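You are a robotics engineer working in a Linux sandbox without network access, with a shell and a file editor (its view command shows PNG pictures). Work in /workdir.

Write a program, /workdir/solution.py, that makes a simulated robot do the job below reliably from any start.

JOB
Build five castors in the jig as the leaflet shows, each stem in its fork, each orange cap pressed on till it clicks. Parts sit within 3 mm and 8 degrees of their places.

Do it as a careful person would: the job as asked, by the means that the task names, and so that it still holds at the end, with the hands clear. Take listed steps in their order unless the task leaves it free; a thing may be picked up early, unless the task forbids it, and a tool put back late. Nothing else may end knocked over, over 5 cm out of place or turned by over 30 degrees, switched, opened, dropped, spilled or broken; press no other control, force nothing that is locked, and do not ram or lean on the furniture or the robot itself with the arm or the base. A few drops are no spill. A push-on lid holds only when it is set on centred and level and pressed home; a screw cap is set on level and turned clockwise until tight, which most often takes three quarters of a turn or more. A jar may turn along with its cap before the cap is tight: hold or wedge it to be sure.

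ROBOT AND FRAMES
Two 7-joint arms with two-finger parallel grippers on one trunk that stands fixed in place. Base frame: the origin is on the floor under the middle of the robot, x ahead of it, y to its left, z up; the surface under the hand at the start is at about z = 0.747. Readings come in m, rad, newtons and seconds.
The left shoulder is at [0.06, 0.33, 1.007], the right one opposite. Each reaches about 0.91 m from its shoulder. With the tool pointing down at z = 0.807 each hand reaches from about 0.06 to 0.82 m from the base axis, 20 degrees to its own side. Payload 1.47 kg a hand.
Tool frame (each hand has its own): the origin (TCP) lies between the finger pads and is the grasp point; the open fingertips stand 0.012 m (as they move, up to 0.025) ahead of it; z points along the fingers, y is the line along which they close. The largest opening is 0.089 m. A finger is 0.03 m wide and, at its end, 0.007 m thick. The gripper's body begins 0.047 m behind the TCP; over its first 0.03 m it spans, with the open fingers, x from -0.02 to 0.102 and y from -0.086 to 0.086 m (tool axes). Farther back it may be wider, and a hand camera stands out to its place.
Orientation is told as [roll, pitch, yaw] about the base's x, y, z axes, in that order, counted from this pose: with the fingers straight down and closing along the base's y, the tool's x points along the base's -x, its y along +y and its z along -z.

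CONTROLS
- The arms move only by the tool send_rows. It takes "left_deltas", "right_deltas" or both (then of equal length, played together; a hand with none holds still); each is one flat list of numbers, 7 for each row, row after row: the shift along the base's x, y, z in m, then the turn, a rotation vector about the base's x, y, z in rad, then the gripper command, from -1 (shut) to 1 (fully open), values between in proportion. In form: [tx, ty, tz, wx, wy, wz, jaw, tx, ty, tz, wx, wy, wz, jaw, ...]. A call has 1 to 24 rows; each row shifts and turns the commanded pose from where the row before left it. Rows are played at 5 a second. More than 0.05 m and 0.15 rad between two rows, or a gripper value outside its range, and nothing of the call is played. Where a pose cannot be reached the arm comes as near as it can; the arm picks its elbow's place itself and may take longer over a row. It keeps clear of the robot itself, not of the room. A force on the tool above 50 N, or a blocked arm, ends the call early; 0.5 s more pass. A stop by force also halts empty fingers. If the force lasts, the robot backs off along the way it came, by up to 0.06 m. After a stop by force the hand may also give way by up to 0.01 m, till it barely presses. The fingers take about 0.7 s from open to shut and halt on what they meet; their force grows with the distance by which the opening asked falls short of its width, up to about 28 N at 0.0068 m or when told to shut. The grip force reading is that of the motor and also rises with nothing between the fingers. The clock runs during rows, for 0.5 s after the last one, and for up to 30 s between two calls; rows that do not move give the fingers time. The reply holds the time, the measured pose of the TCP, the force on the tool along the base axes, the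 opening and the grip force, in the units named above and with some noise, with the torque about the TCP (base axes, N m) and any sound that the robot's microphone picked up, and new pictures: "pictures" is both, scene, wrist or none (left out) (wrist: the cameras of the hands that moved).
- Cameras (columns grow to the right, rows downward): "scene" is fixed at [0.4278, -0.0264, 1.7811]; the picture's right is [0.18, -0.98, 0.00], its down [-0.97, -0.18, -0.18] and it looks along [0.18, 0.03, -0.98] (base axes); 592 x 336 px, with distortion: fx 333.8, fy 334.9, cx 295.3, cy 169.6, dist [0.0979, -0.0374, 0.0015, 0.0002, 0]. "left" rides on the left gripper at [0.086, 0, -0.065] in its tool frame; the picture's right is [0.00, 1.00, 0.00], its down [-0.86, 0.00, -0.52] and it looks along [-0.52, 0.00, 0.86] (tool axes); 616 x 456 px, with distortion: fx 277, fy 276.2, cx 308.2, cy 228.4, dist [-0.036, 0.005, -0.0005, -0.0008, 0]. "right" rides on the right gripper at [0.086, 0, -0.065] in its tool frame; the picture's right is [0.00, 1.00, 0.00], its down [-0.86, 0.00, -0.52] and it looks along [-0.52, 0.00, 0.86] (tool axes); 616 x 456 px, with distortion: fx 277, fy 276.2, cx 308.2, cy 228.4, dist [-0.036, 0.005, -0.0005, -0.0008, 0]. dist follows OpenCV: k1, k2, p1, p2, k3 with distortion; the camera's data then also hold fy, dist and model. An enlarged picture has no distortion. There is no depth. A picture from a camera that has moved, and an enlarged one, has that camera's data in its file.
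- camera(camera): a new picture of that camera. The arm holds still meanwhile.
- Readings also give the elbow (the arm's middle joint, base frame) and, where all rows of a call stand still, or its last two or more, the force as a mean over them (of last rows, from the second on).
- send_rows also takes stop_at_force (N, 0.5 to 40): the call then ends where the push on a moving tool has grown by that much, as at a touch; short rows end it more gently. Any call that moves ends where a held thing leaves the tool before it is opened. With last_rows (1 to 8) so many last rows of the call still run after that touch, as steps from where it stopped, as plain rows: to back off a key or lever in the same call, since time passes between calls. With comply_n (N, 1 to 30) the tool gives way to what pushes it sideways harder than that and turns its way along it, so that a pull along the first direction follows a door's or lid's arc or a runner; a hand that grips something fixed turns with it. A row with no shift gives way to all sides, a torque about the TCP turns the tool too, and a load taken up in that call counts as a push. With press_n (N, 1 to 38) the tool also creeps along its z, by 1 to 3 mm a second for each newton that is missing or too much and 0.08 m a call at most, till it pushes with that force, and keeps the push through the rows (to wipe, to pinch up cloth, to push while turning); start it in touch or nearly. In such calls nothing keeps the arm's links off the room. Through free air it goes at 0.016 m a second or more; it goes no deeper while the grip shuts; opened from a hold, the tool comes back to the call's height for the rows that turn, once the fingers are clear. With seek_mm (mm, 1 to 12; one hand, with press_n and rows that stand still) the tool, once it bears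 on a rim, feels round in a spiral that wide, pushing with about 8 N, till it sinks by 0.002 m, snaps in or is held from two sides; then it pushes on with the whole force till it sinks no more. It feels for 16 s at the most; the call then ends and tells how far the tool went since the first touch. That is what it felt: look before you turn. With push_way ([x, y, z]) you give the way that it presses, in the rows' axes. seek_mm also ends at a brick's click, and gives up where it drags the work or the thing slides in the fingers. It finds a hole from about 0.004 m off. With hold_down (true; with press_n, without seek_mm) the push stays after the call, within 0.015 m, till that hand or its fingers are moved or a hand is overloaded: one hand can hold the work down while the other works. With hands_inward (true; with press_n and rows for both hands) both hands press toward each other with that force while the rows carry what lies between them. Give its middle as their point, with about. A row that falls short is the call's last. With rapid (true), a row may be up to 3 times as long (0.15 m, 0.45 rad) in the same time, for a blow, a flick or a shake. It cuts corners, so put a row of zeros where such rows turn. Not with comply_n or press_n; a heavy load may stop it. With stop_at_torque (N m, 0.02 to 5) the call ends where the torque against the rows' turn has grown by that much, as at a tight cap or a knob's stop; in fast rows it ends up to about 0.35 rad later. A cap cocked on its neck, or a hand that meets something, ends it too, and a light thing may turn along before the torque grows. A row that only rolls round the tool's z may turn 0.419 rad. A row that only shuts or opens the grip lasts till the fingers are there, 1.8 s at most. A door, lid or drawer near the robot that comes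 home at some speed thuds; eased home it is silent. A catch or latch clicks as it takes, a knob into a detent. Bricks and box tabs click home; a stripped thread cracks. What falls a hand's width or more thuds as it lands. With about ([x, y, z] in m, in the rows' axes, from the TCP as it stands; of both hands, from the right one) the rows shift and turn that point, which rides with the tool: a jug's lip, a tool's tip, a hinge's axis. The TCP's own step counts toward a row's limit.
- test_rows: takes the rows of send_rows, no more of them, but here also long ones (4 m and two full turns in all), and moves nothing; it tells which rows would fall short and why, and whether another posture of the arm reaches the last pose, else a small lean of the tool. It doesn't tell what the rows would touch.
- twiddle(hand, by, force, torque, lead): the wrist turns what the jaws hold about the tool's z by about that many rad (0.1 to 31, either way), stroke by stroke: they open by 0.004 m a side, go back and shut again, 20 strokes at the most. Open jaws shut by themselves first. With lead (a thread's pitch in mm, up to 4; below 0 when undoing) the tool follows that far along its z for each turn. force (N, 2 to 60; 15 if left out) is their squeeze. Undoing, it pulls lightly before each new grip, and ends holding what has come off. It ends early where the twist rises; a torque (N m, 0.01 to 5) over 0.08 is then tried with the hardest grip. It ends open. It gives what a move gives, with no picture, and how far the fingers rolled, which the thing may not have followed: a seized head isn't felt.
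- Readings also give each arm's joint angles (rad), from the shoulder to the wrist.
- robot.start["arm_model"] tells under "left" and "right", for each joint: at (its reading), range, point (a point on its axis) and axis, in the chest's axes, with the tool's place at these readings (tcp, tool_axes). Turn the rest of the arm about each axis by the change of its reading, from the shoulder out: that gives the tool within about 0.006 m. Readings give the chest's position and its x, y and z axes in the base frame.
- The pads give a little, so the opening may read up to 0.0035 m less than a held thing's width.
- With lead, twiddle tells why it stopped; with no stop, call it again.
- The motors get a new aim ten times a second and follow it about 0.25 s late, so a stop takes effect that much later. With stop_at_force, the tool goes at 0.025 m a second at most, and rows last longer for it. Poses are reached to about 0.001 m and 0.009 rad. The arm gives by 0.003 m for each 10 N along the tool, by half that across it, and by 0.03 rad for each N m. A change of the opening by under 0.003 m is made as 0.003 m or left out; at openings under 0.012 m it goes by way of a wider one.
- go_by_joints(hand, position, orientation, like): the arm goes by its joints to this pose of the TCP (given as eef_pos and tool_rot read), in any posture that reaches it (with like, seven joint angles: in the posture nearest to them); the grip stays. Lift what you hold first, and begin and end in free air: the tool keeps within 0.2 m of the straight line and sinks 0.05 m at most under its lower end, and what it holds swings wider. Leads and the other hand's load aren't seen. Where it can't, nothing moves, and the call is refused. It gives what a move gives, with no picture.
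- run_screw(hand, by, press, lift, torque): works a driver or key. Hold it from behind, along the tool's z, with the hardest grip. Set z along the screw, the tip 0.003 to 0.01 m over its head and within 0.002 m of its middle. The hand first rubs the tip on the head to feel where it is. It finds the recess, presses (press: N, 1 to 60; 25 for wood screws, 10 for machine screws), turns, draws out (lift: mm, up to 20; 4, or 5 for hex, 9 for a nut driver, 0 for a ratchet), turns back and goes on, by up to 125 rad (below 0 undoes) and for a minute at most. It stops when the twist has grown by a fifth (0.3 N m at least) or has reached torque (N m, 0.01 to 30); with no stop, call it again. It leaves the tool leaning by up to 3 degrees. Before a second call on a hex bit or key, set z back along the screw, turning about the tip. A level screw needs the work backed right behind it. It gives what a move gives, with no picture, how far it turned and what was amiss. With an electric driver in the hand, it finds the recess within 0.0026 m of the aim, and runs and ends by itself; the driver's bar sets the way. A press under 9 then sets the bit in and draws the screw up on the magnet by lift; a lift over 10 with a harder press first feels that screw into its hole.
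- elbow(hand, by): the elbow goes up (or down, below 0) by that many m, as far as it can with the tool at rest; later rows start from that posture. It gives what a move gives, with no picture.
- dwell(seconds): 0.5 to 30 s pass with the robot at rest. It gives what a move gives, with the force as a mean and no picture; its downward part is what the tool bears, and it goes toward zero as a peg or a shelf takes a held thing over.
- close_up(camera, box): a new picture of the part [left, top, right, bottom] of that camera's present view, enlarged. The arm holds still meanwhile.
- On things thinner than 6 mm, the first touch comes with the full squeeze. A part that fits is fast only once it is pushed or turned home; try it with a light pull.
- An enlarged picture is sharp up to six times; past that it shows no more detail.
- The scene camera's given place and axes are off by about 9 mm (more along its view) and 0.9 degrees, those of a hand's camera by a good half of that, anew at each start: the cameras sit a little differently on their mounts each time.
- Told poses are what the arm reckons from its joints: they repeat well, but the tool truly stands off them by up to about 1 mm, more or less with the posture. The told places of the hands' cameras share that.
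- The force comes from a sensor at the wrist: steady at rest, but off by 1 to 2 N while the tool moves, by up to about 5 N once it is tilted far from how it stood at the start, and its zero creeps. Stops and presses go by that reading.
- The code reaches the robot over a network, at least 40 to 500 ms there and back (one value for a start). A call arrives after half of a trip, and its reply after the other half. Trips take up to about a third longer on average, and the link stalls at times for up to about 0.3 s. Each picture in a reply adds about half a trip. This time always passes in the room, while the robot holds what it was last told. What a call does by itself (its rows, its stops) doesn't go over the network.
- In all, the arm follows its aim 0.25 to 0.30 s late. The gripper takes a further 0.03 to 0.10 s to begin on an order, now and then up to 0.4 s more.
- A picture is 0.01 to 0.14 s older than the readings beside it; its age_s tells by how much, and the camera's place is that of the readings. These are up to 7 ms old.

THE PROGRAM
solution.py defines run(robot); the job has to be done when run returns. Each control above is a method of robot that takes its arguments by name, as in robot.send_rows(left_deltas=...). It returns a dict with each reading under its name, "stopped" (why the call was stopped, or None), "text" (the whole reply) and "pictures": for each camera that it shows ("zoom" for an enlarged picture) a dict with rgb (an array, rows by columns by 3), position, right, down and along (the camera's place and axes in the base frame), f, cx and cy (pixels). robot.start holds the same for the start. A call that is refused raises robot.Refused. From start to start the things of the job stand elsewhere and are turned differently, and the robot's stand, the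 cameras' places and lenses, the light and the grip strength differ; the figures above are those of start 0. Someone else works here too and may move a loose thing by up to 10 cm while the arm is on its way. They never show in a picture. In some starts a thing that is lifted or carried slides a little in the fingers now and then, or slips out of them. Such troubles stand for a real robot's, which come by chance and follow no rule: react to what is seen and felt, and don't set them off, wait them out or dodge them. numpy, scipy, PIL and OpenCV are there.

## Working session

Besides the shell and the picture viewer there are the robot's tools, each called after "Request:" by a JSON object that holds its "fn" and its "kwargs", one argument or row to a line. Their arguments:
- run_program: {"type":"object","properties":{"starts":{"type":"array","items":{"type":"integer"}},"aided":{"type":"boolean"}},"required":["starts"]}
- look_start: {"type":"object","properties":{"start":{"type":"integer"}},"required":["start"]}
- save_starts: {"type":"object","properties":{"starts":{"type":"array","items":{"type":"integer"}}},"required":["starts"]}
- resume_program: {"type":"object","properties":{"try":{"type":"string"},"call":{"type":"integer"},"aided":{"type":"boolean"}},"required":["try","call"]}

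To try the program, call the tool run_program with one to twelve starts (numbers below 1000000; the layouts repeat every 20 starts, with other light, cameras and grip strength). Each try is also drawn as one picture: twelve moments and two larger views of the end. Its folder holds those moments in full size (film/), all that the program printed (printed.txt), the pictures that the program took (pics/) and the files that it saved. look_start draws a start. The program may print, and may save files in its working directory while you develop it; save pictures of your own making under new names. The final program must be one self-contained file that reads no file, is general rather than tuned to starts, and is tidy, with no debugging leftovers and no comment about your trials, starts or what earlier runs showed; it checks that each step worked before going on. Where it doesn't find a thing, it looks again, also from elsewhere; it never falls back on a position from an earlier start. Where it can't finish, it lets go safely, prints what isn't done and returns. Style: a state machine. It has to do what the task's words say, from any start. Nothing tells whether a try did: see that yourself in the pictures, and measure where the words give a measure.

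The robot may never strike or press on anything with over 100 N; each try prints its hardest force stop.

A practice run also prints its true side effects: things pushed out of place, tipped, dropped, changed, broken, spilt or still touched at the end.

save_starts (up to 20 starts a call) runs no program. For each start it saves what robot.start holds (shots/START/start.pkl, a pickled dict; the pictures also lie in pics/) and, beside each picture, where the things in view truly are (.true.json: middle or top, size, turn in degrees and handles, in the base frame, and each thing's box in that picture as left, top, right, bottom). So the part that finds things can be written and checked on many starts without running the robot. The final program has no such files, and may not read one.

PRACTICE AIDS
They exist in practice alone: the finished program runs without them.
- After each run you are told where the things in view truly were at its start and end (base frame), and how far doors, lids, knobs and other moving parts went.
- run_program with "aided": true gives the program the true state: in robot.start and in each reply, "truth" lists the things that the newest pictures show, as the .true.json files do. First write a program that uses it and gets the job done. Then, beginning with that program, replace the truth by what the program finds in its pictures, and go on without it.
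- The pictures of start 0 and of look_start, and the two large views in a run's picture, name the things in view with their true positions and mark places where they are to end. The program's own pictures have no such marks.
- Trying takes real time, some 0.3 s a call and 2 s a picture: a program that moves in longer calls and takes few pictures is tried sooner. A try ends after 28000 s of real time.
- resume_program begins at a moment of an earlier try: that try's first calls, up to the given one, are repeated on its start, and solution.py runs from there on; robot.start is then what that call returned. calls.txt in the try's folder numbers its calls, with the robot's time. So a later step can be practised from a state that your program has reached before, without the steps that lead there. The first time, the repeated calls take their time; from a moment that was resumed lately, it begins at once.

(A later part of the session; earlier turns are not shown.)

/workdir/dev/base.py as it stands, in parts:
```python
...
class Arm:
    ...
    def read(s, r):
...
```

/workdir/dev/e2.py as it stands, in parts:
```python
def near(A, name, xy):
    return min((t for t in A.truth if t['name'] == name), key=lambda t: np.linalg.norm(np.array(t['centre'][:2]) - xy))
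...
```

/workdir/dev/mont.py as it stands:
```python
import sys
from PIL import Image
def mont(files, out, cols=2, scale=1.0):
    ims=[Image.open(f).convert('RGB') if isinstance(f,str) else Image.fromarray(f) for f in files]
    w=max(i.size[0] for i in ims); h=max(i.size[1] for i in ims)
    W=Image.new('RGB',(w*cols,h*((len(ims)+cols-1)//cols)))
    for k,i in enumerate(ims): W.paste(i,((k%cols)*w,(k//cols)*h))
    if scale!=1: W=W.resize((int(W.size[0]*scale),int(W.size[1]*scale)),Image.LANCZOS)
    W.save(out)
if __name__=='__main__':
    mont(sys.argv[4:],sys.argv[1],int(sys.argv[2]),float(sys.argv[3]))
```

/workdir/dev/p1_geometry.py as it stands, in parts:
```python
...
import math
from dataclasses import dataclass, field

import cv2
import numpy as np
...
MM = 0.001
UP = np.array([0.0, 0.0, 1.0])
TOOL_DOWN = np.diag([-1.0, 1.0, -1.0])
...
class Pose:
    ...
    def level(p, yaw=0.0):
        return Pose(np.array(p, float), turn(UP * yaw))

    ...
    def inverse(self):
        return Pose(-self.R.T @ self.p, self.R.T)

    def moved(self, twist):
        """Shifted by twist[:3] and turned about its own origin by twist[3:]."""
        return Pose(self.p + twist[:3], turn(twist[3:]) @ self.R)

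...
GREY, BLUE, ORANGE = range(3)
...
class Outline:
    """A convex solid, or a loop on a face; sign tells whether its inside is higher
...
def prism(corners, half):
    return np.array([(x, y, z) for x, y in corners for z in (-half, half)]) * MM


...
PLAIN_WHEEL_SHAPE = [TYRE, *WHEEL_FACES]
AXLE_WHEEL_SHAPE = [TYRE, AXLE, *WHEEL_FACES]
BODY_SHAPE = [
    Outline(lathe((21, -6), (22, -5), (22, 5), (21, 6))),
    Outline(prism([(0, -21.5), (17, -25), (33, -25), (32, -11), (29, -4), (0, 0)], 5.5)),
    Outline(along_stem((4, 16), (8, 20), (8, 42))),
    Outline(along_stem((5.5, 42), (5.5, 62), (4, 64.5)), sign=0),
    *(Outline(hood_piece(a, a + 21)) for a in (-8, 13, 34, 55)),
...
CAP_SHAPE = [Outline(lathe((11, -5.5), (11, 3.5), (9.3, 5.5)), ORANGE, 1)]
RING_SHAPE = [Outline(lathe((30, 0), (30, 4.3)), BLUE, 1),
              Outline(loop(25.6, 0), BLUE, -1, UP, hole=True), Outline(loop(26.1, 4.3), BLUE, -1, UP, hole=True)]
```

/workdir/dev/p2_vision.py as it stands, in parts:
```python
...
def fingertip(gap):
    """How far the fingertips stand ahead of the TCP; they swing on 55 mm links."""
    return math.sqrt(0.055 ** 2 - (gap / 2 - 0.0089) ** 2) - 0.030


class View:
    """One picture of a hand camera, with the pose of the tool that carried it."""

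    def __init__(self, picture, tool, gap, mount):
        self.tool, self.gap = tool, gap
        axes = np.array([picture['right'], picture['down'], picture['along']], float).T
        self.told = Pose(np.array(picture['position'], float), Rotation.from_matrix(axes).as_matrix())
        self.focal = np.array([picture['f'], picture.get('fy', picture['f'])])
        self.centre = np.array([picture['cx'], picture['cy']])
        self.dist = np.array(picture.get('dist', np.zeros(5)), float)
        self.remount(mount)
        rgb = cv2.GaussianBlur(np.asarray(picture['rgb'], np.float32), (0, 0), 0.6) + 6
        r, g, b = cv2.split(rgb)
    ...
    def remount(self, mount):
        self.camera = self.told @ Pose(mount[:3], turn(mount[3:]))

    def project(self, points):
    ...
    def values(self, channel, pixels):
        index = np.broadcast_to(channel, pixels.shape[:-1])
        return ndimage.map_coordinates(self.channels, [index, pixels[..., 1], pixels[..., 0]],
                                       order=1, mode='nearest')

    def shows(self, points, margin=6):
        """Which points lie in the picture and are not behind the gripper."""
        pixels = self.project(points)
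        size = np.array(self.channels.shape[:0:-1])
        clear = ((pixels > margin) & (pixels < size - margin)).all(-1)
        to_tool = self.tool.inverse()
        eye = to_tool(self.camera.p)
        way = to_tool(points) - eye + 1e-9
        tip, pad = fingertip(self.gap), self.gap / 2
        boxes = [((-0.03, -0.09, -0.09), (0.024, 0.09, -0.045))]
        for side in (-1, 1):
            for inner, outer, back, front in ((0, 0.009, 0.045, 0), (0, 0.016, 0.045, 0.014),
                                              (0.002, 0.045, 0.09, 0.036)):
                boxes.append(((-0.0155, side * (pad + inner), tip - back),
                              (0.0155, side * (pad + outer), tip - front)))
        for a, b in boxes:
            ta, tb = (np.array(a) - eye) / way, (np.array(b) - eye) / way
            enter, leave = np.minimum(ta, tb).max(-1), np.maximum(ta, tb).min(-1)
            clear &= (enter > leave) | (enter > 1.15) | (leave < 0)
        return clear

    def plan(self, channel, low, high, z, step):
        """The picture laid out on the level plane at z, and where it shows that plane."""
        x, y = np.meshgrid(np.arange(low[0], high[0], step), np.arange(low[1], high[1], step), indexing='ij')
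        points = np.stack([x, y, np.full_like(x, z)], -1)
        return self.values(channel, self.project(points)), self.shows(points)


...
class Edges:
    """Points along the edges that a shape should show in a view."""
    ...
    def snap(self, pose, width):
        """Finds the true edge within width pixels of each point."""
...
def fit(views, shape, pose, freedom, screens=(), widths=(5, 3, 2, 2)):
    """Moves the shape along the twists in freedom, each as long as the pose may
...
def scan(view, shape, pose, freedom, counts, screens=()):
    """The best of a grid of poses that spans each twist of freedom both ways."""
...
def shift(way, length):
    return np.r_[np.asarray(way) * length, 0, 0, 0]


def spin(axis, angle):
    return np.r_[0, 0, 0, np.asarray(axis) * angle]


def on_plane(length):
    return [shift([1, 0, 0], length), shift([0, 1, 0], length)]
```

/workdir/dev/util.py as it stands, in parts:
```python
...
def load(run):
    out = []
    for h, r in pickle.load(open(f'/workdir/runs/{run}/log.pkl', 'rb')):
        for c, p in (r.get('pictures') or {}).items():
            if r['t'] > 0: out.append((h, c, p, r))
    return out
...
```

View /workdir/pics/a.png

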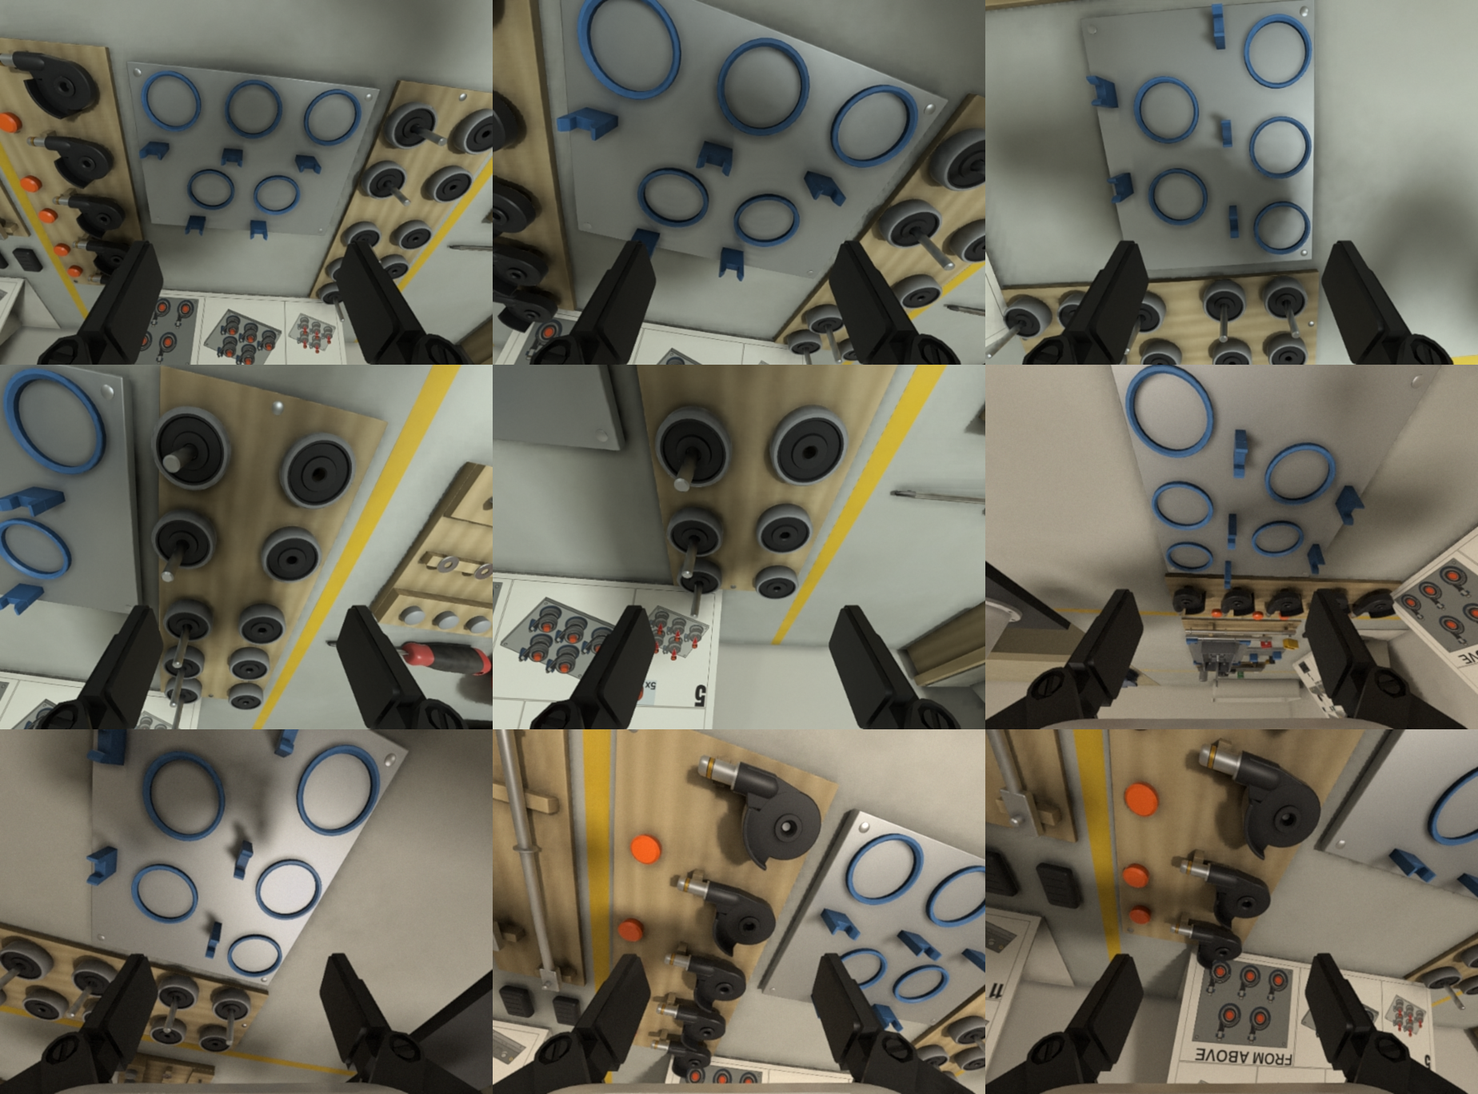

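```bash
cd /workdir; python3 - <<'E'
import pickle, numpy as np
np.set_printoptions(precision=4, suppress=True, linewidth=200)
s=pickle.load(open('shots/0/start.pkl','rb'))
print(s.keys())
for h in ('left','right'):
    m=s['arm_model'][h]
    print(h, m.keys() if isinstance(m,dict) else type(m))
    for k,v in m.items():
        if isinstance(v,list) and isinstance(v[0],dict):
            for j in v: print('  ',j)
        else: print(' ',k,v)
for k in range(20):
    s=pickle.load(open(f'shots/{k}/start.pkl','rb'))
    print(k, *[(np.round(s[h+'_eef_pos'],2).tolist(), np.round(s[h+'_joint angles'],1).tolist()) for h in ('left','right')])
E
sed -n 70,140p runs/005_start0/printed.txt | cut -c1-200 | grep -v TRUE
```

```text
dict_keys(['stopped', 'text', 't', 'left_eef_pos', 'left_tool_rot', 'left_force', 'left_torque', 'left_finger_gap', 'left_finger_force', 'left_joint angles', 'left_elbow', 'right_eef_pos', 'right_tool_rot', 'right_force', 'right_torque', 'right_finger_gap', 'right_finger_force', 'right_joint angles', 'right_elbow', 'chest position', 'chest axes', 'pictures', 'arm_model'])
left dict_keys(['at', 'range', 'point', 'axis', 'slides', 'tcp', 'tool_axes'])
  at [0.65293, -0.37717, -0.26581, 2.08078, -0.09582, 1.42314, -2.71695]
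  range [[-3.05433, 3.05433], [-2.02458, 2.05949], [-3.05433, 3.05433], [-0.05236, 3.15905], [-3.05433, 3.05433], [-1.65806, 3.10669], [-3.05433, 3.05433]]
  point [[0.06, 0.33, 0.0], [0.06, 0.33, 0.0], [-0.0257, 0.3956, 0.2724], [0.0201, 0.3779, 0.2911], [0.3429, 0.2424, 0.3182], [0.3429, 0.2424, 0.3182], [0.4125, 0.2111, 0.2214]]
  axis [[0.0, 0.0, -1.0], [0.6075, 0.7943, 0.0], [0.2925, -0.2238, -0.9297], [0.3922, 0.9148, -0.0968], [-0.904, 0.4028, 0.1437], [0.4067, 0.9136, -0.0021], [-0.0022, 0.0033, 1.0]]
  slides [False, False, False, False, False, False, False]
  tcp [0.4129, 0.2106, 0.0716]
  tool_axes [[-1.0, -0.0059, -0.0022], [-0.0058, 1.0, -0.0033], [0.0022, -0.0033, -1.0]]
right dict_keys(['at', 'range', 'point', 'axis', 'slides', 'tcp', 'tool_axes'])
  at [-1.09205, 0.59603, 1.57568, 1.80484, -0.60947, 1.38056, -2.52619]
  range [[-3.05433, 3.05433], [-2.02458, 2.05949], [-3.05433, 3.05433], [-0.05236, 3.15905], [-3.05433, 3.05433], [-1.65806, 3.10669], [-3.05433, 3.05433]]
  point [[0.06, -0.33, 0.0], [0.06, -0.33, 0.0], [0.1358, -0.476, 0.2425], [0.1823, -0.4516, 0.2426], [0.4922, -0.2866, 0.2402], [0.4922, -0.2866, 0.2402], [0.5543, -0.2428, 0.1432]]
  axis [[0.0, 0.0, 1.0], [0.8876, 0.4607, 0.0], [0.2586, -0.4983, 0.8276], [-0.3855, 0.7323, 0.5614], [0.8016, 0.5671, -0.1893], [-0.5777, 0.8163, -0.0008], [0.0003, -0.0008, -1.0]]
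  slides [False, False, False, False, False, False, False]
  tcp [0.5543, -0.2429, -0.0066]
  tool_axes [[-1.0, -0.0005, -0.0003], [-0.0005, 1.0, -0.0008], [0.0003, -0.0008, -1.0]]
0 ([0.41, 0.21, 1.08], [0.7, -0.4, -0.3, 2.1, -0.1, 1.4, -2.7]) ([0.55, -0.24, 1.0], [-1.1, 0.6, 1.6, 1.8, -0.6, 1.4, -2.5])
1 ([0.56, 0.25, 0.99], [2.1, -0.6, -1.6, 1.8, -0.6, 1.4, -2.6]) ([0.36, -0.6, 1.1], [-0.9, -0.3, 0.1, 1.9, 0.0, 1.5, 2.4])
2 ([0.48, 0.23, 1.01], [1.6, -0.5, -1.2, 2.1, -0.5, 1.3, -2.5]) ([0.36, -0.6, 1.08], [-0.9, -0.3, 0.1, 2.0, 0.0, 1.4, 2.4])
3 ([0.46, 0.26, 1.03], [1.3, -0.4, -0.9, 2.1, -0.3, 1.3, -2.7]) ([0.41, -0.21, 1.03], [1.4, -0.6, -0.8, 2.2, -0.4, 1.4, -2.4])
4 ([0.43, 0.18, 1.05], [1.2, -0.4, -0.7, 2.1, -0.2, 1.3, -2.5]) ([0.43, -0.16, 1.04], [1.4, -0.4, -0.9, 2.1, -0.3, 1.4, -2.5])
5 ([0.35, 0.61, 1.09], [-0.9, -0.3, 0.1, 2.0, 0.0, 1.4, 2.3]) ([0.44, -0.68, 1.01], [-0.7, 0.1, -0.0, 1.8, 0.0, 1.2, 2.4])
6 ([0.44, 0.16, 1.05], [0.7, -0.2, -0.2, 2.1, -0.1, 1.3, -2.7]) ([0.48, -0.23, 0.99], [1.3, -0.3, -1.0, 2.1, -0.2, 1.2, -2.7])
7 ([0.48, 0.23, 1.0], [1.6, -0.5, -1.2, 2.1, -0.4, 1.3, -2.5]) ([0.45, -0.21, 1.01], [1.7, -0.7, -1.1, 2.1, -0.6, 1.4, -2.3])
8 ([0.44, 0.15, 1.01], [0.7, -0.2, -0.2, 2.1, -0.1, 1.2, -2.7]) ([0.44, -0.68, 1.0], [-0.7, 0.1, -0.1, 1.8, 0.0, 1.2, 2.4])
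9 ([0.41, 0.21, 1.05], [0.7, -0.4, -0.3, 2.2, -0.1, 1.3, -2.7]) ([0.36, -0.6, 1.1], [-0.9, -0.3, 0.1, 1.9, 0.0, 1.5, 2.4])
10 ([0.49, 0.19, 0.99], [0.3, -0.1, 0.0, 2.0, 0.0, 1.2, -2.8]) ([0.54, -0.24, 0.99], [-1.2, 0.5, 1.6, 1.9, -0.5, 1.3, -2.6])
11 ([0.44, 0.16, 0.99], [0.7, -0.2, -0.2, 2.2, -0.1, 1.2, -2.7]) ([0.43, -0.17, 1.07], [1.5, -0.4, -0.9, 2.0, -0.3, 1.4, -2.4])
12 ([0.42, 0.19, 1.04], [0.7, -0.3, -0.3, 2.1, -0.1, 1.3, -2.7]) ([0.41, -0.21, 1.08], [1.4, -0.6, -0.8, 2.1, -0.4, 1.5, -2.4])
13 ([0.44, 0.16, 1.04], [0.7, -0.2, -0.2, 2.1, -0.1, 1.3, -2.7]) ([0.42, -0.2, 1.06], [1.4, -0.5, -0.8, 2.1, -0.4, 1.4, -2.4])
14 ([0.44, 0.16, 1.05], [0.7, -0.2, -0.2, 2.0, -0.1, 1.3, -2.7]) ([0.43, -0.16, 1.07], [1.5, -0.4, -0.9, 2.0, -0.3, 1.4, -2.4])
15 ([0.42, 0.19, 1.03], [0.7, -0.3, -0.3, 2.2, -0.1, 1.3, -2.7]) ([0.41, -0.21, 1.08], [1.4, -0.6, -0.8, 2.1, -0.4, 1.5, -2.4])
16 ([0.35, 0.18, 1.1], [0.9, -0.5, -0.3, 2.1, -0.2, 1.5, -2.5]) ([0.43, -0.18, 1.06], [1.5, -0.5, -0.9, 2.0, -0.3, 1.4, -2.4])
17 ([0.48, 0.24, 1.0], [1.4, -0.3, -1.0, 2.1, -0.3, 1.2, -2.7]) ([0.43, -0.17, 1.02], [1.4, -0.4, -0.9, 2.1, -0.3, 1.3, -2.4])
18 ([0.49, 0.21, 0.99], [1.8, -0.5, -1.3, 2.0, -0.5, 1.3, -2.4]) ([0.44, -0.68, 1.0], [-0.7, 0.1, -0.1, 1.8, 0.0, 1.2, 2.4])
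19 ([0.44, 0.14, 1.02], [0.7, -0.2, -0.2, 2.1, -0.0, 1.2, -2.6]) ([0.44, -0.13, 1.04], [1.0, -0.2, -0.4, 2.0, -0.1, 1.3, -2.6])
r carry 102.8 [ 0.617  -0.0659  0.8707] [ 1.7 -0.6  0.5] y-4.37 l0.241 F [0.2, 0.4, -0.7] gap 0.0507 27.5 j7 1.653   
r over 104.7 [ 0.6145 -0.0649  0.8016] [-0.8  0.4  0.4] y-4.37 l0.243 F [0.7, 1.4, -0.5] gap 0.0507 27.8 j7 1.662   
r insert 0.7947 106.4 [ 0.6147 -0.0645  0.7969]  y-4.37 l0.241 F [0.1, 0.8, 0.8] gap 0.0507 27.2 j7 1.662 stopped in row 5 (right hand): the force on the tool changed by as much as was asked; the comm
r open 107.5 [ 0.6148 -0.0652  0.7966]  y-4.36 l0.241 F [0.4, 0.6, -0.4] gap 0.0639 0.1 j7 1.655   
r up 109.0 [ 0.6152 -0.0657  0.8672]  y-4.36 l0.241 F [0.3, 0.4, -0.6] gap 0.0639 0.0 j7 1.653   
r  116.4 [ 0.5008 -0.4174  0.9499] [ 0.8  2.6 -0.1] y-0.60 l0.005 F [0.0, 0.5, 0.0] gap 0.0639 0.1 j7 -2.827   
--- plain wheel
l look 118.7 [0.4904 0.2453 0.8529] [0.4 0.3 0.3] y0.10 l0.003 F [0.0, 0.3, -0.4] gap 0.0615 0.0 j7 -2.869   
l hover 120.0 [0.501  0.2448 0.8173] [ 0.  -0.2 -0.3] y0.10 l-0.004 F [-0.1, 0.2, 0.0] gap 0.0615 0.0 j7 -2.922   
l down 122.5 [0.5007 0.2448 0.7729] [-0.3 -0.2  0.3] y0.10 l0.005 F [0.2, -0.1, 0.1] gap 0.0615 0.0 j7 -2.978   
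l grip 124.3 [0.5006 0.245  0.7728]  y0.10 l0.005 F [0.2, 0.0, 0.0] gap 0.0489 28.0 j7 -2.978   
l lift 125.6 [0.5004 0.2448 0.8028]  y0.10 l0.005 F [-0.1, 0.3, -0.4] gap 0.0489 28.5 j7 -2.937   
l carry 130.1 [ 0.5048 -0.0201  0.8572] [-0.2 -0.1 -0.4] y0.60 l-0.004 F [0.0, 0.3, -0.3] gap 0.0489 27.5 j7 -1.986   
l over 131.6 [ 0.5053 -0.0194  0.8396] [0.3 0.6 0. ] y0.60 l0.002 F [0.0, 0.1, -0.3] gap 0.0489 28.0 j7 -1.988   
l insert 0.8096 135.9 [ 0.5052 -0.02    0.811 ]  y0.60 l0.002 F [-0.7, 0.1, 0.6] gap 0.0489 28.1 j7 -1.995 stopped in row 17 (left hand): the force on the tool changed by as much as was asked; the com
l open 137.0 [ 0.5052 -0.02    0.811 ]  y0.60 l0.002 F [-0.1, 0.0, -0.1] gap 0.0624 0.2 j7 -1.995   
l up 138.5 [ 0.5056 -0.0196  0.8816]  y0.60 l0.002 F [0.0, 0.1, 0.0] gap 0.0624 0.0 j7 -1.962   
--- plain wheel
l look 141.8 [0.7872 0.2438 0.8538] [-0.1  0.8 -1.2] y-0.00 l0.243 F [0.0, 0.2, -0.3] gap 0.0624 0.1 j7 -3.063   
l hover 143.2 [0.7976 0.2428 0.8204] [ 0.3 -0.2  0.4] y-0.00 l0.239 F [0.0, 0.2, -0.1] gap 0.0624 0.1 j7 -3.056   
l down 145.9 [0.7975 0.2423 0.7744] [ 0.2 -0.7 -0.6] y-0.00 l0.239 F [-0.3, 0.2, 0.0] gap 0.0624 0.1 j7 -2.997   
l grip 147.6 [0.7975 0.2423 0.7746]  y-0.00 l0.239 F [-0.1, 0.1, 0.1] gap 0.0501 28.3 j7 -2.997   
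l lift 148.9 [0.7974 0.2424 0.8051]  y-0.00 l0.238 F [0.0, 0.0, -0.5] gap 0.0501 27.9 j7 -2.997   
l carry 154.2 [ 0.6057 -0.0649  0.8601] [-0.5  0.2  0.1] y0.60 l0.239 F [-0.1, 0.3, -0.3] gap 0.0501 27.5 j7 -1.737   
l over 155.7 [ 0.6066 -0.0654  0.8426] [ 0.4 -0.3  0.6] y0.60 l0.239 F [0.0, 0.2, -0.3] gap 0.0501 27.6 j7 -1.726   
l insert 0.8120 160.0 [ 0.6068 -0.0654  0.8127]  y0.60 l0.239 F [-0.2, 0.3, 0.7] gap 0.0501 27.8 j7 -1.71 stopped in row 17 (left hand): the force on the tool changed by as much as was asked; the comm
l open 161.1 [ 0.6068 -0.0653  0.8126]  y0.60 l0.239 F [-0.1, 0.1, 0.1] gap 0.0621 0.0 j7 -1.71   
l up 162.6 [ 0.6066 -0.0648  0.8823]  y0.61 l0.244 F [0.1, -0.1, -0.4] gap 0.0621 0.1 j7 -1.733   
l  165.9 [0.4994 0.4198 0.9503] [-0.6 -0.2  0.3] y0.59 l-0.004 F [0.3, 0.1, -0.1] gap 0.0621 0.0 j7 -2.737   
--- axle cap
r look 167.9 [ 0.5047 -0.3026  0.8539] [-0.3 -0.6 -0.6] y-0.01 l0.003 F [0.1, -0.2, -0.1] gap 0.036 0.0 j7 -2.887   
r hover 169.3 [ 0.5146 -0.3019  0.8202] [-0.4  0.1  0.7] y0.00 l-0.005 F [0.0, -0.3, -0.1] gap 0.036 0.1 j7 -2.775   
r down 172.0 [ 0.515  -0.3023  0.7734] [ 0.  -0.3 -1.1] y-0.00 l0.006 F [0.1, -0.2, 0.1] gap 0.036 0.1 j7 -2.651   
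r grip 173.2 [ 0.5151 -0.3023  0.7736]  y-0.01 l0.006 F [0.2, -0.4, 0.2] gap 0.0219 27.4 j7 -2.651   
r lift 174.6 [ 0.5142 -0.302   0.8036]  y-0.01 l0.006 F [0.2, -0.4, -0.4] gap 0.0219 27.4 j7 -2.719   
r carry 178.5 [ 0.5055 -0.0204  0.8592] [ 0.5 -0.4 -0.3] y0.00 l-0.002 F [0.0, -0.4, -0.1] gap 0.0219 27.6 j7 -2.171   
r over 179.9 [ 0.5047 -0.0205  0.8419] [-0.3 -0.5  0.4] y0.00 l-0.002 F [0.3, -0.1, -0.1] gap 0.0219 27.9 j7 -2.154   
r insert 0.8275 182.7 [ 0.5057 -0.0194  0.8296]  y0.00 l-0.002 F [0.1, -0.3, 0.5] gap 0.0219 27.1 j7 -2.142 stopped in row 9 (right hand): the force on the tool changed by as much as was asked; the co
r press 12 184.6 [ 0.5059 -0.0191  0.8294]  y0.00 l0.002 F [-1.9, -1.9, 10.9] gap 0.0219 28.0 j7 -2.14   
r press 24 186.5 [ 0.5062 -0.019   0.8273]  y0.00 l0.003 F [-6.7, -6.3, 24.4] gap 0.0219 27.9 j7 -2.136  ['heard: snap'] ['heard']
r press 36 188.3 [ 0.5064 -0.0188  0.8272]  y0.00 l0.002 F [-10.4, -10.0, 35.2] gap 0.0219 27.7 j7 -2.135   
```

```bash
cd /workdir; df -h . | tail -1; head -30 runs/006_start6/calls.txt | cut -c1-200; cat runs/006_start6/pics/002_left.json; echo; python3 - <<'E'
import pickle
L=pickle.load(open('runs/005_start0/log.pkl','rb'))
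for h,r in L:
    if r.get('stopped'):
        print(r['text']); break
for h,r in L:
    if 'zoom' in (r.get('pictures') or {}):
        p=r['pictures']['zoom']; print({k:(v if k!='rgb' else v.shape) for k,v in p.items()}); break
print(L[5][1]['truth'][0])
s=pickle.load(open('shots/0/start.pkl','rb'))
print({k:(v if k!='rgb' else v.shape) for k,v in s['pictures']['scene'].items()})
E
```

```text
/dev/vda        252G  1.8G   80G   3% /
1 1.6 s send_rows
2 3.9 s send_rows
3 5.7 s send_rows
4 7.6 s send_rows
5 10.7 s send_rows
6 12.9 s send_rows
7 16.4 s send_rows
8 21.6 s send_rows
9 23.5 s send_rows
10 25.9 s send_rows
11 29.1 s send_rows
12 31.0 s send_rows
13 32.9 s send_rows
14 36.0 s send_rows
15 38.3 s send_rows
16 41.7 s send_rows
17 45.2 s send_rows
18 50.6 s send_rows
19 54.1 s send_rows
20 55.9 s send_rows
{"position": [0.4523, -0.0297, 0.9953], "right": [-0.096, 0.9954, 0.0001], "down": [0.8502, 0.0819, 0.52], "along": [0.5177, 0.05, -0.8542], "f": 277.0, "cx": 308.2, "cy": 228.4, "fy": 276.2, "dist": [-0.036, 0.005, -0.0005, -0.0008, 0], "model": "radial", "age_s": 0.034}
t: 18.5
left_eef_pos: [0.5054, -0.0204, 0.8052]
left_tool_rot: [0.0, -0.003, 0.302]
left_force: [0.2, -0.3, 0.3]
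left_torque: [0.0, 0.03, 0.0]
left_finger_gap: 0.0081
left_finger_force: 28.3
left_joint angles: [0.843, 0.527, -0.195, 1.822, 0.133, 0.801, -2.258]
left_elbow: [0.1949, 0.194, 1.2339]
right_eef_pos: [0.4997, -0.4204, 0.9498]
right_tool_rot: [0.0, 0.0, -0.599]
right_force: [0.1, 0.1, -0.1]
right_torque: [-0.01, 0.02, 0.01]
right_finger_gap: 0.0888
right_finger_force: 0.0
right_joint angles: [-1.737, 0.607, 1.745, 2.108, -0.641, 1.23, -2.251]
right_elbow: [0.085, -0.4961, 1.253]
left joints allow a turn about the tool's z of: [1.396, -5.934]
chest position: [0.0002, 0.0002, 1.0071]
chest axes: [[1.0, 0.0, 0.0], [0.0, 1.0, 0.0], [0.0, 0.0, 1.0]]
stopped in row 8 (left hand): the force on the tool changed by as much as was asked; the commanded pose now lies on the row's line, as far along as the tool got
{'position': array([ 0.4224, -0.0449,  0.9392]), 'right': array([-0.2908,  0.9568,  0.0028]), 'down': array([0.8193, 0.2475, 0.5172]), 'along': array([ 0.4942,  0.1527, -0.8559]), 'f': 588.3, 'cx': 307.8, 'cy': 125.6, 'age_s': 0.045, 'rgb': (456, 616, 3)}
{'name': 'axle wheel', 'centre': [0.5, 0.17, 0.777], 'size': [0.05, 0.05, 0.057], 'yaw': -88.0, 'tilt': 0, 'foot_top_z': [0.748, 0.805]}
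{'position': array([ 0.4278, -0.0264,  1.7811]), 'right': array([ 0.1811, -0.9835,  0.    ]), 'down': array([-0.967, -0.178, -0.182]), 'along': array([ 0.179 ,  0.033 , -0.9833]), 'f': 333.8, 'cx': 295.3, 'cy': 169.6, 'fy': 334.9, 'dist': array([ 0.0979, -0.0374,  0.0015,  0.0002,  0.    ]), 'model': 'radial', 'age_s': 0.11, 'rgb': (336, 592, 3)}
```

```bash
cd /workdir; python3 - <<'E'
import re
s=open('dev/p1_geometry.py').read()
s=s.replace("from dataclasses import dataclass, field\n","from dataclasses import dataclass, field\nfrom enum import Enum, auto\n")
s+='''
FORK_SHAPE = [Outline(prism([(46.5, -29.5), (54.5, -29.5), (54.5, -6.5), (46.5, -6.5)], 14.5) + UP * 0.0145, BLUE, 1)]


@dataclass(eq=False)
class Kind:
    """A sort of part. Heights are those of its origin, over the board and over the jig's plate."""
    name: str
    shape: list
    rest: float
    seated: float
    foot: float
    contact: np.ndarray
    width: float
    opening: float
    depth: float
    grip_yaws: tuple = ()


AXLE_WHEEL = Kind('axle wheel', AXLE_WHEEL_SHAPE, rest=0.008, seated=0.008, foot=0.008,
                  contact=UP * 0.035, width=0.008, opening=0.034, depth=0.015)
BODY = Kind('body', BODY_SHAPE, rest=0.019, seated=0.025, foot=0.017,
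            contact=np.zeros(3), width=0.052, opening=0.064, depth=0.0065,
            grip_yaws=tuple(np.radians([128, 118, 138, -52, -62, -42])))
PLAIN_WHEEL = Kind('plain wheel', PLAIN_WHEEL_SHAPE, rest=0.008, seated=0.042, foot=0.008,
                   contact=np.zeros(3), width=0.050, opening=0.062, depth=0.006)
CAP = Kind('cap', CAP_SHAPE, rest=0.0055, seated=0.056, foot=0.0055,
           contact=np.zeros(3), width=0.022, opening=0.036, depth=0.004)
LEAFLET = (AXLE_WHEEL, BODY, PLAIN_WHEEL, CAP)

# The jig's frame lies on its plate, amid the five rings, with x along the stems.
RINGS = np.array([(-42, -85, 0), (-42, 0, 0), (-42, 85, 0), (63, -42.5, 0), (63, 42.5, 0)]) * MM
BOARD_BELOW_PLATE = 0.004
AXLE_TIP = 0.057
'''
open('dev/p1_geometry.py','w').write(s)

s=open('dev/p2_vision.py').read()
old=s[s.index("        tip, pad = fingertip(self.gap)"):s.index("        for a, b in boxes:")]
s=s.replace(old,"")
s=s.replace('''        for a, b in boxes:
            ta, tb = (np.array(a) - eye) / way, (np.array(b) - eye) / way
''','''        for low, high in gripper_boxes(self.gap)[1:]:
            ta, tb = (low - eye) / way, (high - eye) / way
''')
s=s.replace('''        to_tool = self.tool.inverse()
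''','''        if self.tool is None:
            return clear
        to_tool = self.tool.inverse()
''')
s=s.replace('''class View:
    """One picture of a hand camera, with the pose of the tool that carried it."""

    def __init__(self, picture, tool, gap, mount):
''','''def gripper_boxes(gap):
    """Lowest and highest corners, in the tool's frame, of the camera, the palm and the fingers."""
    tip, pad = fingertip(gap), gap / 2
    boxes = [((0.024, -0.045, -0.1), (0.102, 0.045, -0.047)), ((-0.03, -0.09, -0.09), (0.024, 0.09, -0.045))]
    for side in (-1, 1):
        for inner, outer, back, front in ((0, 0.008, 0.045, 0), (0, 0.016, 0.045, 0.014), (0.002, 0.045, 0.09, 0.036)):
            boxes.append(((-0.0155, side * (pad + inner), tip - back), (0.0155, side * (pad + outer), tip - front)))
    return np.sort(np.array(boxes), axis=1)


class View:
    """One picture; that of a hand camera comes with the pose of the tool that carried it."""

    def __init__(self, picture, tool=None, gap=0.0, mount=np.zeros(6)):
''')
open('dev/p2_vision.py','w').write(s)
E
cat > dev/p3_find.py <<'E'


# ---------------------------------------------------------------------------
# Finding the jig and the parts
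# ---------------------------------------------------------------------------

def find_jig(view, near, span, heights):
    """The pose at which the five blue rings match the picture best, if they do."""
    step, half = 0.003, 42
    low = near - span - half * step
    grid = np.stack(np.meshgrid(*[np.arange(-half, half + 1) * step] * 2, indexing='ij'), -1)
    best, found = 0.3, None
    for z in heights:
        blue, shown = view.plan(BLUE, low, near + span + half * step, z, step)
        blue = np.clip(blue - ndimage.grey_opening(blue, 7), 0, 0.25) * shown
        blue = cv2.GaussianBlur(blue.astype(np.float32), (0, 0), 1)
        for yaw in np.radians(np.arange(0, 360, 4)):
            centres = Pose.level([0, 0, 0], yaw)(RINGS)[:, :2]
            radius = np.linalg.norm(grid[:, :, None] - centres, axis=-1).min(-1)
            template = np.exp(-0.5 * ((radius - 0.028) / 0.004) ** 2).astype(np.float32)
            match = cv2.matchTemplate(blue, template, cv2.TM_CCOEFF_NORMED)
            cell = np.unravel_index(np.argmax(match), match.shape)
            if match[cell] > best:
                best, found = match[cell], Pose.level([*(low[:2] + (np.array(cell) + half) * step), z], yaw)
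    return found


def calibrate(views, jig):
    """The camera's true place on its mount and the jig's pose, from several views of the rings,
    with the share of the rings' edges that they explain."""
    pattern = [Outline(RING_SHAPE[0].points + ring, BLUE, 1) for ring in RINGS]
    seen = []
    for view in views:
        rough = scan(view, pattern, jig, on_plane(0.016) + [shift(UP, 0.012)], (17, 17, 7))[0]
        seen.append([fit([view], RING_SHAPE, rough @ Pose.level(ring), in_space(0.003)).pose for ring in RINGS])

    def unpack(x):
        for view in views:
            view.remount(x[:6])
        pose = jig.moved(np.r_[x[6:9], UP * x[9]])
        return pose, [pose @ Pose.level(ring) for ring in RINGS]

    def misfit(x):
        rings = unpack(x)[1]
        return np.concatenate([e.misfit(rings[k]) + e.weight * e.sign * x[10] for k, e in edges] + [20 * x[:10]])

    x = np.zeros(11)
    for width, scale in ((2, 5.0), (3, 0.6), (2, 0.4), (2, 0.4)):
        edges = [(k, Edges(view, RING_SHAPE, ring, spacing=5).snap(ring, width))
                 for view, rings in zip(views, seen) for k, ring in enumerate(rings)]
        x = least_squares(misfit, x, loss='cauchy', f_scale=scale, x_scale=[MM] * 10 + [0.1]).x
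        pose, rings = unpack(x)
        seen = [rings] * len(views)
    return x[:6], pose, np.concatenate([e.found & (np.abs(e.offset) < 1.2) for _, e in edges]).mean()


def blobs(view, channel, sign, radius, near, span, z):
    """Where the picture shows something of that radius that stands out in the channel."""
    step = 0.002
    image, shown = view.plan(channel, near - span, near + span, z, step)
    image = sign * (np.log(image) / 2.5 if channel == GREY else image)

    def blurred(size):
        return (ndimage.gaussian_filter(image * shown, size * radius / step)
                / (ndimage.gaussian_filter(shown * 1.0, size * radius / step) + 1e-6))

    relief = (blurred(0.55) - blurred(1.4)) * shown
    peaks = (relief == ndimage.maximum_filter(relief, int(radius / step) * 2 + 1)) & (relief > 0.06)
    return [np.r_[near[:2] - span + cell * step, z] for cell in np.argwhere(peaks)]


@dataclass(eq=False)
class Part:
    kind: Kind
    pose: Pose
    support: float = 1.0


def has_axle(view, pose):
    """Tells whether a wheel's axle stands out against its dark disc."""
    heights = np.arange(0.012, 0.047, 0.002)
    across = np.cross(UP, pose.p - view.camera.p)
    across /= np.linalg.norm(across) + 1e-9
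    line = pose(np.outer(heights, UP))
    seen = view.shows(line)
    grey = view.values(GREY, view.project(line[:, None] + np.outer([-6.5, -2.5, 0, 2.5, 6.5], across) * MM))
    step = np.abs(np.log(grey[:, [1, 3]] / grey[:, [0, 4]])).sum(1)
    return float(np.median(step[seen])) if seen.any() else 0.0


def refit(view, kind, pose, span, screens=()):
    """Finds a part anew that lies within span of the pose."""
    count = 2 * math.ceil(span / 0.0015) + 1
    twist = [spin(UP, 0.15)] if kind is BODY else []
    pose = scan(view, kind.shape, pose, on_plane(span) + twist, (count, count) + (5,) * len(twist), screens)[0]
    result = fit([view], kind.shape, pose, on_plane(0.003) + twist, screens)
    return Part(kind, result.pose, result.support)


def identify(view, spot, level):
    """The wheel or body that explains a dark spot best."""
    wheel = refit(view, PLAIN_WHEEL, Pose.level([*spot[:2], level + PLAIN_WHEEL.rest]), 0.01)
    if wheel.support > 0.6:
        return wheel
    middle = np.array([0.008, -0.002, 0])
    trials = [Pose.level([*spot[:2], level + BODY.rest], yaw) @ Pose.level(-middle)
              for yaw in np.radians(np.arange(0, 360, 15))]
    pose = max((scan(view, BODY_SHAPE, trial, on_plane(0.012), (9, 9)) for trial in trials), key=lambda s: s[1])[0]
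    return max(wheel, refit(view, BODY, pose, 0.003), key=lambda part: part.support)
E
cat >> dev/p2_vision.py <<'E'


def in_space(length):
    return on_plane(length) + [shift(UP, length)]
E
cat > dev/util.py <<'E'
import sys, pickle, glob, time
sys.path.insert(0,'/workdir/dev')
from mont import mont
for _f in sorted(glob.glob('/workdir/dev/p[0-9]_*.py')): exec(compile(open(_f).read(), _f, 'exec'))
np.set_printoptions(precision=4, suppress=True, linewidth=200)
def load(run):
    out = []
    for h, r in pickle.load(open(f'/workdir/runs/{run}/log.pkl', 'rb')):
        for c, p in (r.get('pictures') or {}).items():
            if r['t'] > 0: out.append((h, c, p, r))
    return out
def mkview(d, mount):
    h,c,p,r=d
    v=View(p, Pose(np.array(r[h+'_eef_pos']), Rotation.from_euler('xyz', r[h+'_tool_rot']).as_matrix()@TOOL_DOWN), r[h+'_finger_gap'], mount); v.rgb=np.asarray(p['rgb']); v.r=r
    return v
def overlay(v, items, half=90, k=2, at=None, screens=()):
    c=v.project(items[0][1].p if at is None else at)
    M=np.array([[k,0,k*(half-c[0])],[0,k,k*(half-c[1])]],float)
    im=cv2.warpAffine((255*(v.rgb/255.)**0.7).astype(np.uint8),M,(int(2*half*k),int(2*half*k)),flags=cv2.INTER_CUBIC)
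    for shape,pose in items:
        e=Edges(v,shape,pose,screens).snap(pose,2)
        for u,g in zip(v.project(pose(e.points)),e.found&(abs(e.offset)<1.2)):
            q=M@np.r_[u,1]; cv2.circle(im,(int(round(q[0])),int(round(q[1]))),1,(0,255,0) if g else (255,0,0),-1)
    return im
E
cat > dev/t1.py <<'E'
from util import *
for k in range(0,20,2):
    s=pickle.load(open(f'shots/{k}/start.pkl','rb')); t0=time.time()
    J=find_jig(View(s['pictures']['scene']), np.array([0.55,0,0]), 0.3, [0.75])
    print(k, J and (J.p, round(J.yaw,2)), round(time.time()-t0,1))
for run in ('006_start6','006_start15','006_start16'):
    D=load(run)
    for h in 'lr':
        ds=[d for d in D if d[0][0]==h]; V=[mkview(d,np.zeros(6)) for d in ds[:-2]]; t0=time.time()
        J=find_jig(V[0],np.array([0.56,0,0]),0.05,np.arange(0.71,0.791,0.01)); t1=time.time()
        m,J2,q=calibrate(V,J)
        print(run,h,J.p,round(J.yaw,2),m[:3]*1e3,np.degrees(m[3:]),J2.p,round(J2.yaw,4),round(q,2),round(t1-t0,1),round(time.time()-t1,1))
        for d in ds[-2:]:
            v=mkview(d,m); lv=J2.p[2]-0.004; t0=time.time(); out=[]
            for b in blobs(v,GREY,-1,0.021,v.tool.p,0.2,lv+0.018):
                p=identify(v,b,lv); out.append('%s(%.3f %.3f %.2f ax%.2f)'%(p.kind.name[0],*p.pose.p[:2],p.support,has_axle(v,p.pose)))
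            for b in blobs(v,ORANGE,1,0.011,v.tool.p,0.2,lv+0.009):
                p=refit(v,CAP,Pose.level([*b[:2],lv+CAP.rest]),0.005); out.append('c(%.3f %.3f %.2f)'%(*p.pose.p[:2],p.support))
            print('   ',*out,round(time.time()-t0,1))
E
OMP_NUM_THREADS=1 python3 dev/t1.py
```

```text
0 (array([ 0.544, -0.015,  0.75 ]), 0.0) 0.3
2 (array([ 0.547, -0.045,  0.75 ]), 0.0) 0.2
4 (array([ 0.547, -0.018,  0.75 ]), 0.0) 0.2
6 (array([ 0.553, -0.033,  0.75 ]), 0.0) 0.3
8 (array([ 0.541, -0.003,  0.75 ]), 0.0) 0.3
10 (array([0.553, 0.   , 0.75 ]), 0.0) 0.2
12 (array([0.559, 0.03 , 0.75 ]), 3.14) 0.2
14 (array([ 0.538, -0.009,  0.75 ]), 0.0) 0.2
16 (array([ 0.544, -0.048,  0.75 ]), 0.0) 0.3
18 (array([ 0.532, -0.012,  0.75 ]), 0.0) 0.2
006_start6 l [ 0.549 -0.017  0.76 ] 0.0 [-2.2766 -3.6762  2.2379] [ 0.0028  0.1182 -0.1366] [ 0.5468 -0.0196  0.7524] 0.0001 0.97 1.8 1.9
    b(0.486 0.354 0.38 ax0.00) p(0.500 0.239 0.80 ax0.16) p(0.502 0.154 0.86 ax0.85) b(0.549 0.032 0.33 ax0.00) p(0.569 0.242 0.82 ax0.11) p(0.572 0.153 0.79 ax0.50) b(0.627 0.341 0.42 ax0.00) b(0.647 0.001 0.54 ax0.00) p(0.659 0.238 0.91 ax0.34) p(0.668 0.163 0.76 ax0.78) p(0.732 0.240 0.94 ax0.15) p(0.744 0.161 0.81 ax0.75) 1.3
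    p(0.659 0.238 0.86 ax0.13) p(0.669 0.162 0.85 ax0.74) p(0.733 0.240 0.84 ax0.14) p(0.745 0.161 0.77 ax0.65) p(0.801 0.103 0.21 ax0.19) p(0.814 0.252 0.95 ax0.04) p(0.813 0.163 0.76 ax0.96) p(0.905 -0.018 0.39 ax0.94) p(0.916 0.094 0.50 ax0.00) 0.9
006_start6 r [ 0.549 -0.023  0.75 ] 0.0 [ 3.7077  1.498  -7.2442] [-0.0878  0.1957  0.2005] [ 0.5467 -0.0194  0.7531] -0.0 0.97 1.8 2.1
    b(0.507 -0.219 0.36 ax0.16) b(0.560 -0.108 0.19 ax0.26) p(0.566 -0.047 0.26 ax0.31) b(0.574 -0.198 0.74 ax0.16) b(0.597 -0.002 0.40 ax0.02) b(0.641 -0.408 0.40 ax0.00) b(0.654 -0.198 0.59 ax0.38) p(0.688 -0.347 0.39 ax0.29) p(0.702 -0.218 0.33 ax0.23) p(0.752 -0.357 0.68 ax0.00) b(0.756 -0.415 0.53 ax0.08) b(0.734 -0.198 0.57 ax0.51) c(0.544 -0.291 0.61) c(0.625 -0.298 0.64) 3.1
    b(0.654 -0.198 0.55 ax0.11) p(0.673 -0.091 0.24 ax0.06) b(0.691 -0.358 0.38 ax0.14) b(0.734 -0.198 0.66 ax0.21) p(0.778 -0.413 0.39 ax0.13) p(0.777 -0.359 0.38 ax0.16) b(0.771 -0.294 0.23 ax0.21) b(0.829 -0.203 0.63 ax0.76) b(0.878 -0.105 0.56 ax0.04) p(0.890 -0.092 0.37 ax0.07) b(0.920 -0.252 0.49 ax0.03) c(0.679 -0.295 0.63) c(0.750 -0.299 0.68) c(0.803 -0.295 0.54) c(0.886 -0.178 0.40) c(0.886 -0.131 0.32) c(0.886 -0.085 0.32) 3.1
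006_start15 l [ 0.552 -0.017  0.75 ] 0.0 [-2.7332  2.2016 -9.7659] [ 0.547   0.3203 -0.6822] [ 0.5464 -0.0196  0.7539] 0.0041 0.99 1.8 2.1
    b(0.481 0.355 0.40 ax0.34) p(0.499 0.242 0.86 ax0.12) p(0.499 0.166 0.93 ax0.95) b(0.558 0.050 0.21 ax0.44) p(0.572 0.159 0.80 ax0.46) p(0.585 0.238 0.86 ax0.21) b(0.602 0.344 0.27 ax0.00) b(0.647 0.003 0.42 ax0.49) p(0.662 0.153 0.80 ax0.31) p(0.662 0.241 0.89 ax0.20) p(0.737 0.167 0.90 ax0.54) p(0.744 0.243 0.91 ax0.22) 1.3
    p(0.613 0.350 0.44 ax0.00) p(0.662 0.152 0.80 ax0.80) p(0.663 0.241 0.89 ax0.08) p(0.738 0.167 0.80 ax0.60) p(0.745 0.242 0.92 ax0.22) p(0.813 0.164 0.85 ax1.02) p(0.813 0.243 0.92 ax0.02) p(0.903 -0.018 0.42 ax0.52) b(0.913 0.121 0.78 ax0.49) 1.0
006_start15 r [ 0.546 -0.02   0.75 ] 0.0 [-0.4147  4.2228 -5.1378] [-0.2548 -0.0894  0.2194] [ 0.5474 -0.0196  0.7535] 0.002 0.89 1.9 2.6
    b(0.495 -0.198 0.66 ax0.20) b(0.566 -0.046 0.25 ax0.16) b(0.574 -0.198 0.74 ax0.16) b(0.597 0.002 0.62 ax0.03) p(0.653 -0.404 0.41 ax0.16) b(0.643 -0.079 0.60 ax0.00) p(0.686 -0.348 0.38 ax0.40) p(0.701 -0.222 0.37 ax0.32) b(0.755 -0.418 0.48 ax0.38) p(0.751 -0.356 0.65 ax0.00) b(0.756 -0.201 0.58 ax0.29) c(0.504 -0.304 0.66) c(0.590 -0.296 0.64) 2.7
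    b(0.655 -0.198 0.67 ax0.08) b(0.652 -0.080 0.21 ax0.23) b(0.691 -0.359 0.30 ax0.09) b(0.734 -0.198 0.71 ax0.15) b(0.768 -0.421 0.52 ax0.00) p(0.779 -0.361 0.33 ax0.08) b(0.793 -0.301 0.25 ax0.13) b(0.833 -0.202 0.54 ax0.73) p(0.835 -0.402 0.37 ax0.49) b(0.908 -0.083 0.35 ax0.01) c(0.702 -0.294 0.57) c(0.763 -0.304 0.67) c(0.827 -0.304 0.52) c(0.886 -0.176 0.40) c(0.884 -0.131 0.47) c(0.884 -0.085 0.47) 3.1
006_start16 l [ 0.543 -0.017  0.75 ] 0.0 [-3.6565  3.611   5.5197] [-0.3182  0.0271  0.0739] [ 0.547  -0.0197  0.7532] 0.003 0.99 2.0 2.1
    b(0.482 0.353 0.48 ax0.00) p(0.505 0.162 0.91 ax0.77) p(0.508 0.237 0.89 ax0.12) b(0.549 0.040 0.24 ax0.00) p(0.574 0.243 0.88 ax0.11) p(0.576 0.171 0.82 ax0.52) b(0.603 0.352 0.26 ax0.60) p(0.649 0.246 0.90 ax0.38) p(0.651 0.176 0.82 ax0.47) b(0.645 0.004 0.42 ax0.00) p(0.721 0.250 0.95 ax0.36) p(0.731 0.171 0.83 ax0.59) 1.4
    p(0.652 0.176 0.68 ax0.71) p(0.649 0.247 0.88 ax0.15) p(0.722 0.250 0.86 ax0.12) p(0.732 0.171 0.82 ax0.54) p(0.797 0.245 0.92 ax0.02) p(0.801 0.177 0.80 ax1.31) b(0.812 0.113 0.20 ax0.04) b(0.926 -0.005 0.56 ax0.00) b(0.907 0.122 0.61 ax0.52) 1.0
006_start16 r [ 0.552 -0.014  0.76 ] 0.0 [-2.9364 -5.0635  3.28  ] [ 0.3681 -0.3488 -0.1652] [ 0.5468 -0.0202  0.7528] 0.0011 0.97 1.9 2.6
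    b(0.494 -0.199 0.64 ax0.12) b(0.574 -0.199 0.70 ax0.16) b(0.595 -0.005 0.40 ax0.06) b(0.639 -0.408 0.45 ax0.00) b(0.644 -0.079 0.33 ax0.00) p(0.684 -0.350 0.33 ax0.49) p(0.702 -0.221 0.35 ax0.24) b(0.747 -0.418 0.46 ax0.09) p(0.748 -0.356 0.46 ax0.20) p(0.750 -0.194 0.46 ax0.70) c(0.536 -0.288 0.59) c(0.583 -0.306 0.56) c(0.627 -0.301 0.65) 2.8
    p(0.613 -0.084 0.41 ax0.00) b(0.654 -0.199 0.66 ax0.19) b(0.653 -0.081 0.19 ax0.04) b(0.693 -0.358 0.29 ax0.14) b(0.734 -0.199 0.68 ax0.19) b(0.767 -0.419 0.45 ax0.00) p(0.777 -0.358 0.36 ax0.11) b(0.800 -0.215 0.39 ax0.38) p(0.802 -0.303 0.23 ax0.12) p(0.842 -0.206 0.42 ax0.45) p(0.834 -0.402 0.30 ax0.54) b(0.920 -0.075 0.38 ax0.01) c(0.744 -0.292 0.61) c(0.823 -0.296 0.56) c(0.887 -0.130 0.40) c(0.887 -0.084 0.37) c(0.887 -0.177 0.30) 3.2
```

```bash
cd /workdir; cat > dev/t2.py <<'E'
from util import *
C=pickle.load(open('dev/cal006.pkl','rb')); ims=[]
for run in ('006_start6','006_start16'):
    D=load(run); ds=[d for d in D if d[0][0]=='r']; x=C[run,'r','rigid']
    v=mkview(ds[-2],x[:6]); lv=0.748+x[6]
    for X in (0.495,0.575):
        p=refit(v,BODY,Pose.level([X,-0.1975,lv+0.019],-math.pi/2),0.003); print(p.pose.p,p.pose.yaw,p.support)
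        ims.append(overlay(v,[(BODY_SHAPE,p.pose)],half=90 if X<0.5 else 60,k=2.6 if X<0.5 else 3.9,at=p.pose([0.02,0,0])))
    b=blobs(v,ORANGE,1,0.011,v.tool.p,0.2,lv+0.009)[0]
    p=refit(v,CAP,Pose.level([*b[:2],lv+CAP.rest]),0.005)
    ims.append(overlay(v,[(CAP_SHAPE,p.pose)],half=26,k=9))
mont(ims,'pics/a.png',3)
E
OMP_NUM_THREADS=1 python3 dev/t2.py
```

```text
[ 0.4947 -0.1978  0.7681] -1.567346780729675 0.702865761689291
[ 0.5743 -0.198   0.7681] -1.5670478819483815 0.7478070175438596
[ 0.4945 -0.1987  0.7678] -1.5632069358937406 0.6364922206506365
[ 0.5742 -0.1988  0.7678] -1.569672032494007 0.6969072164948452
```

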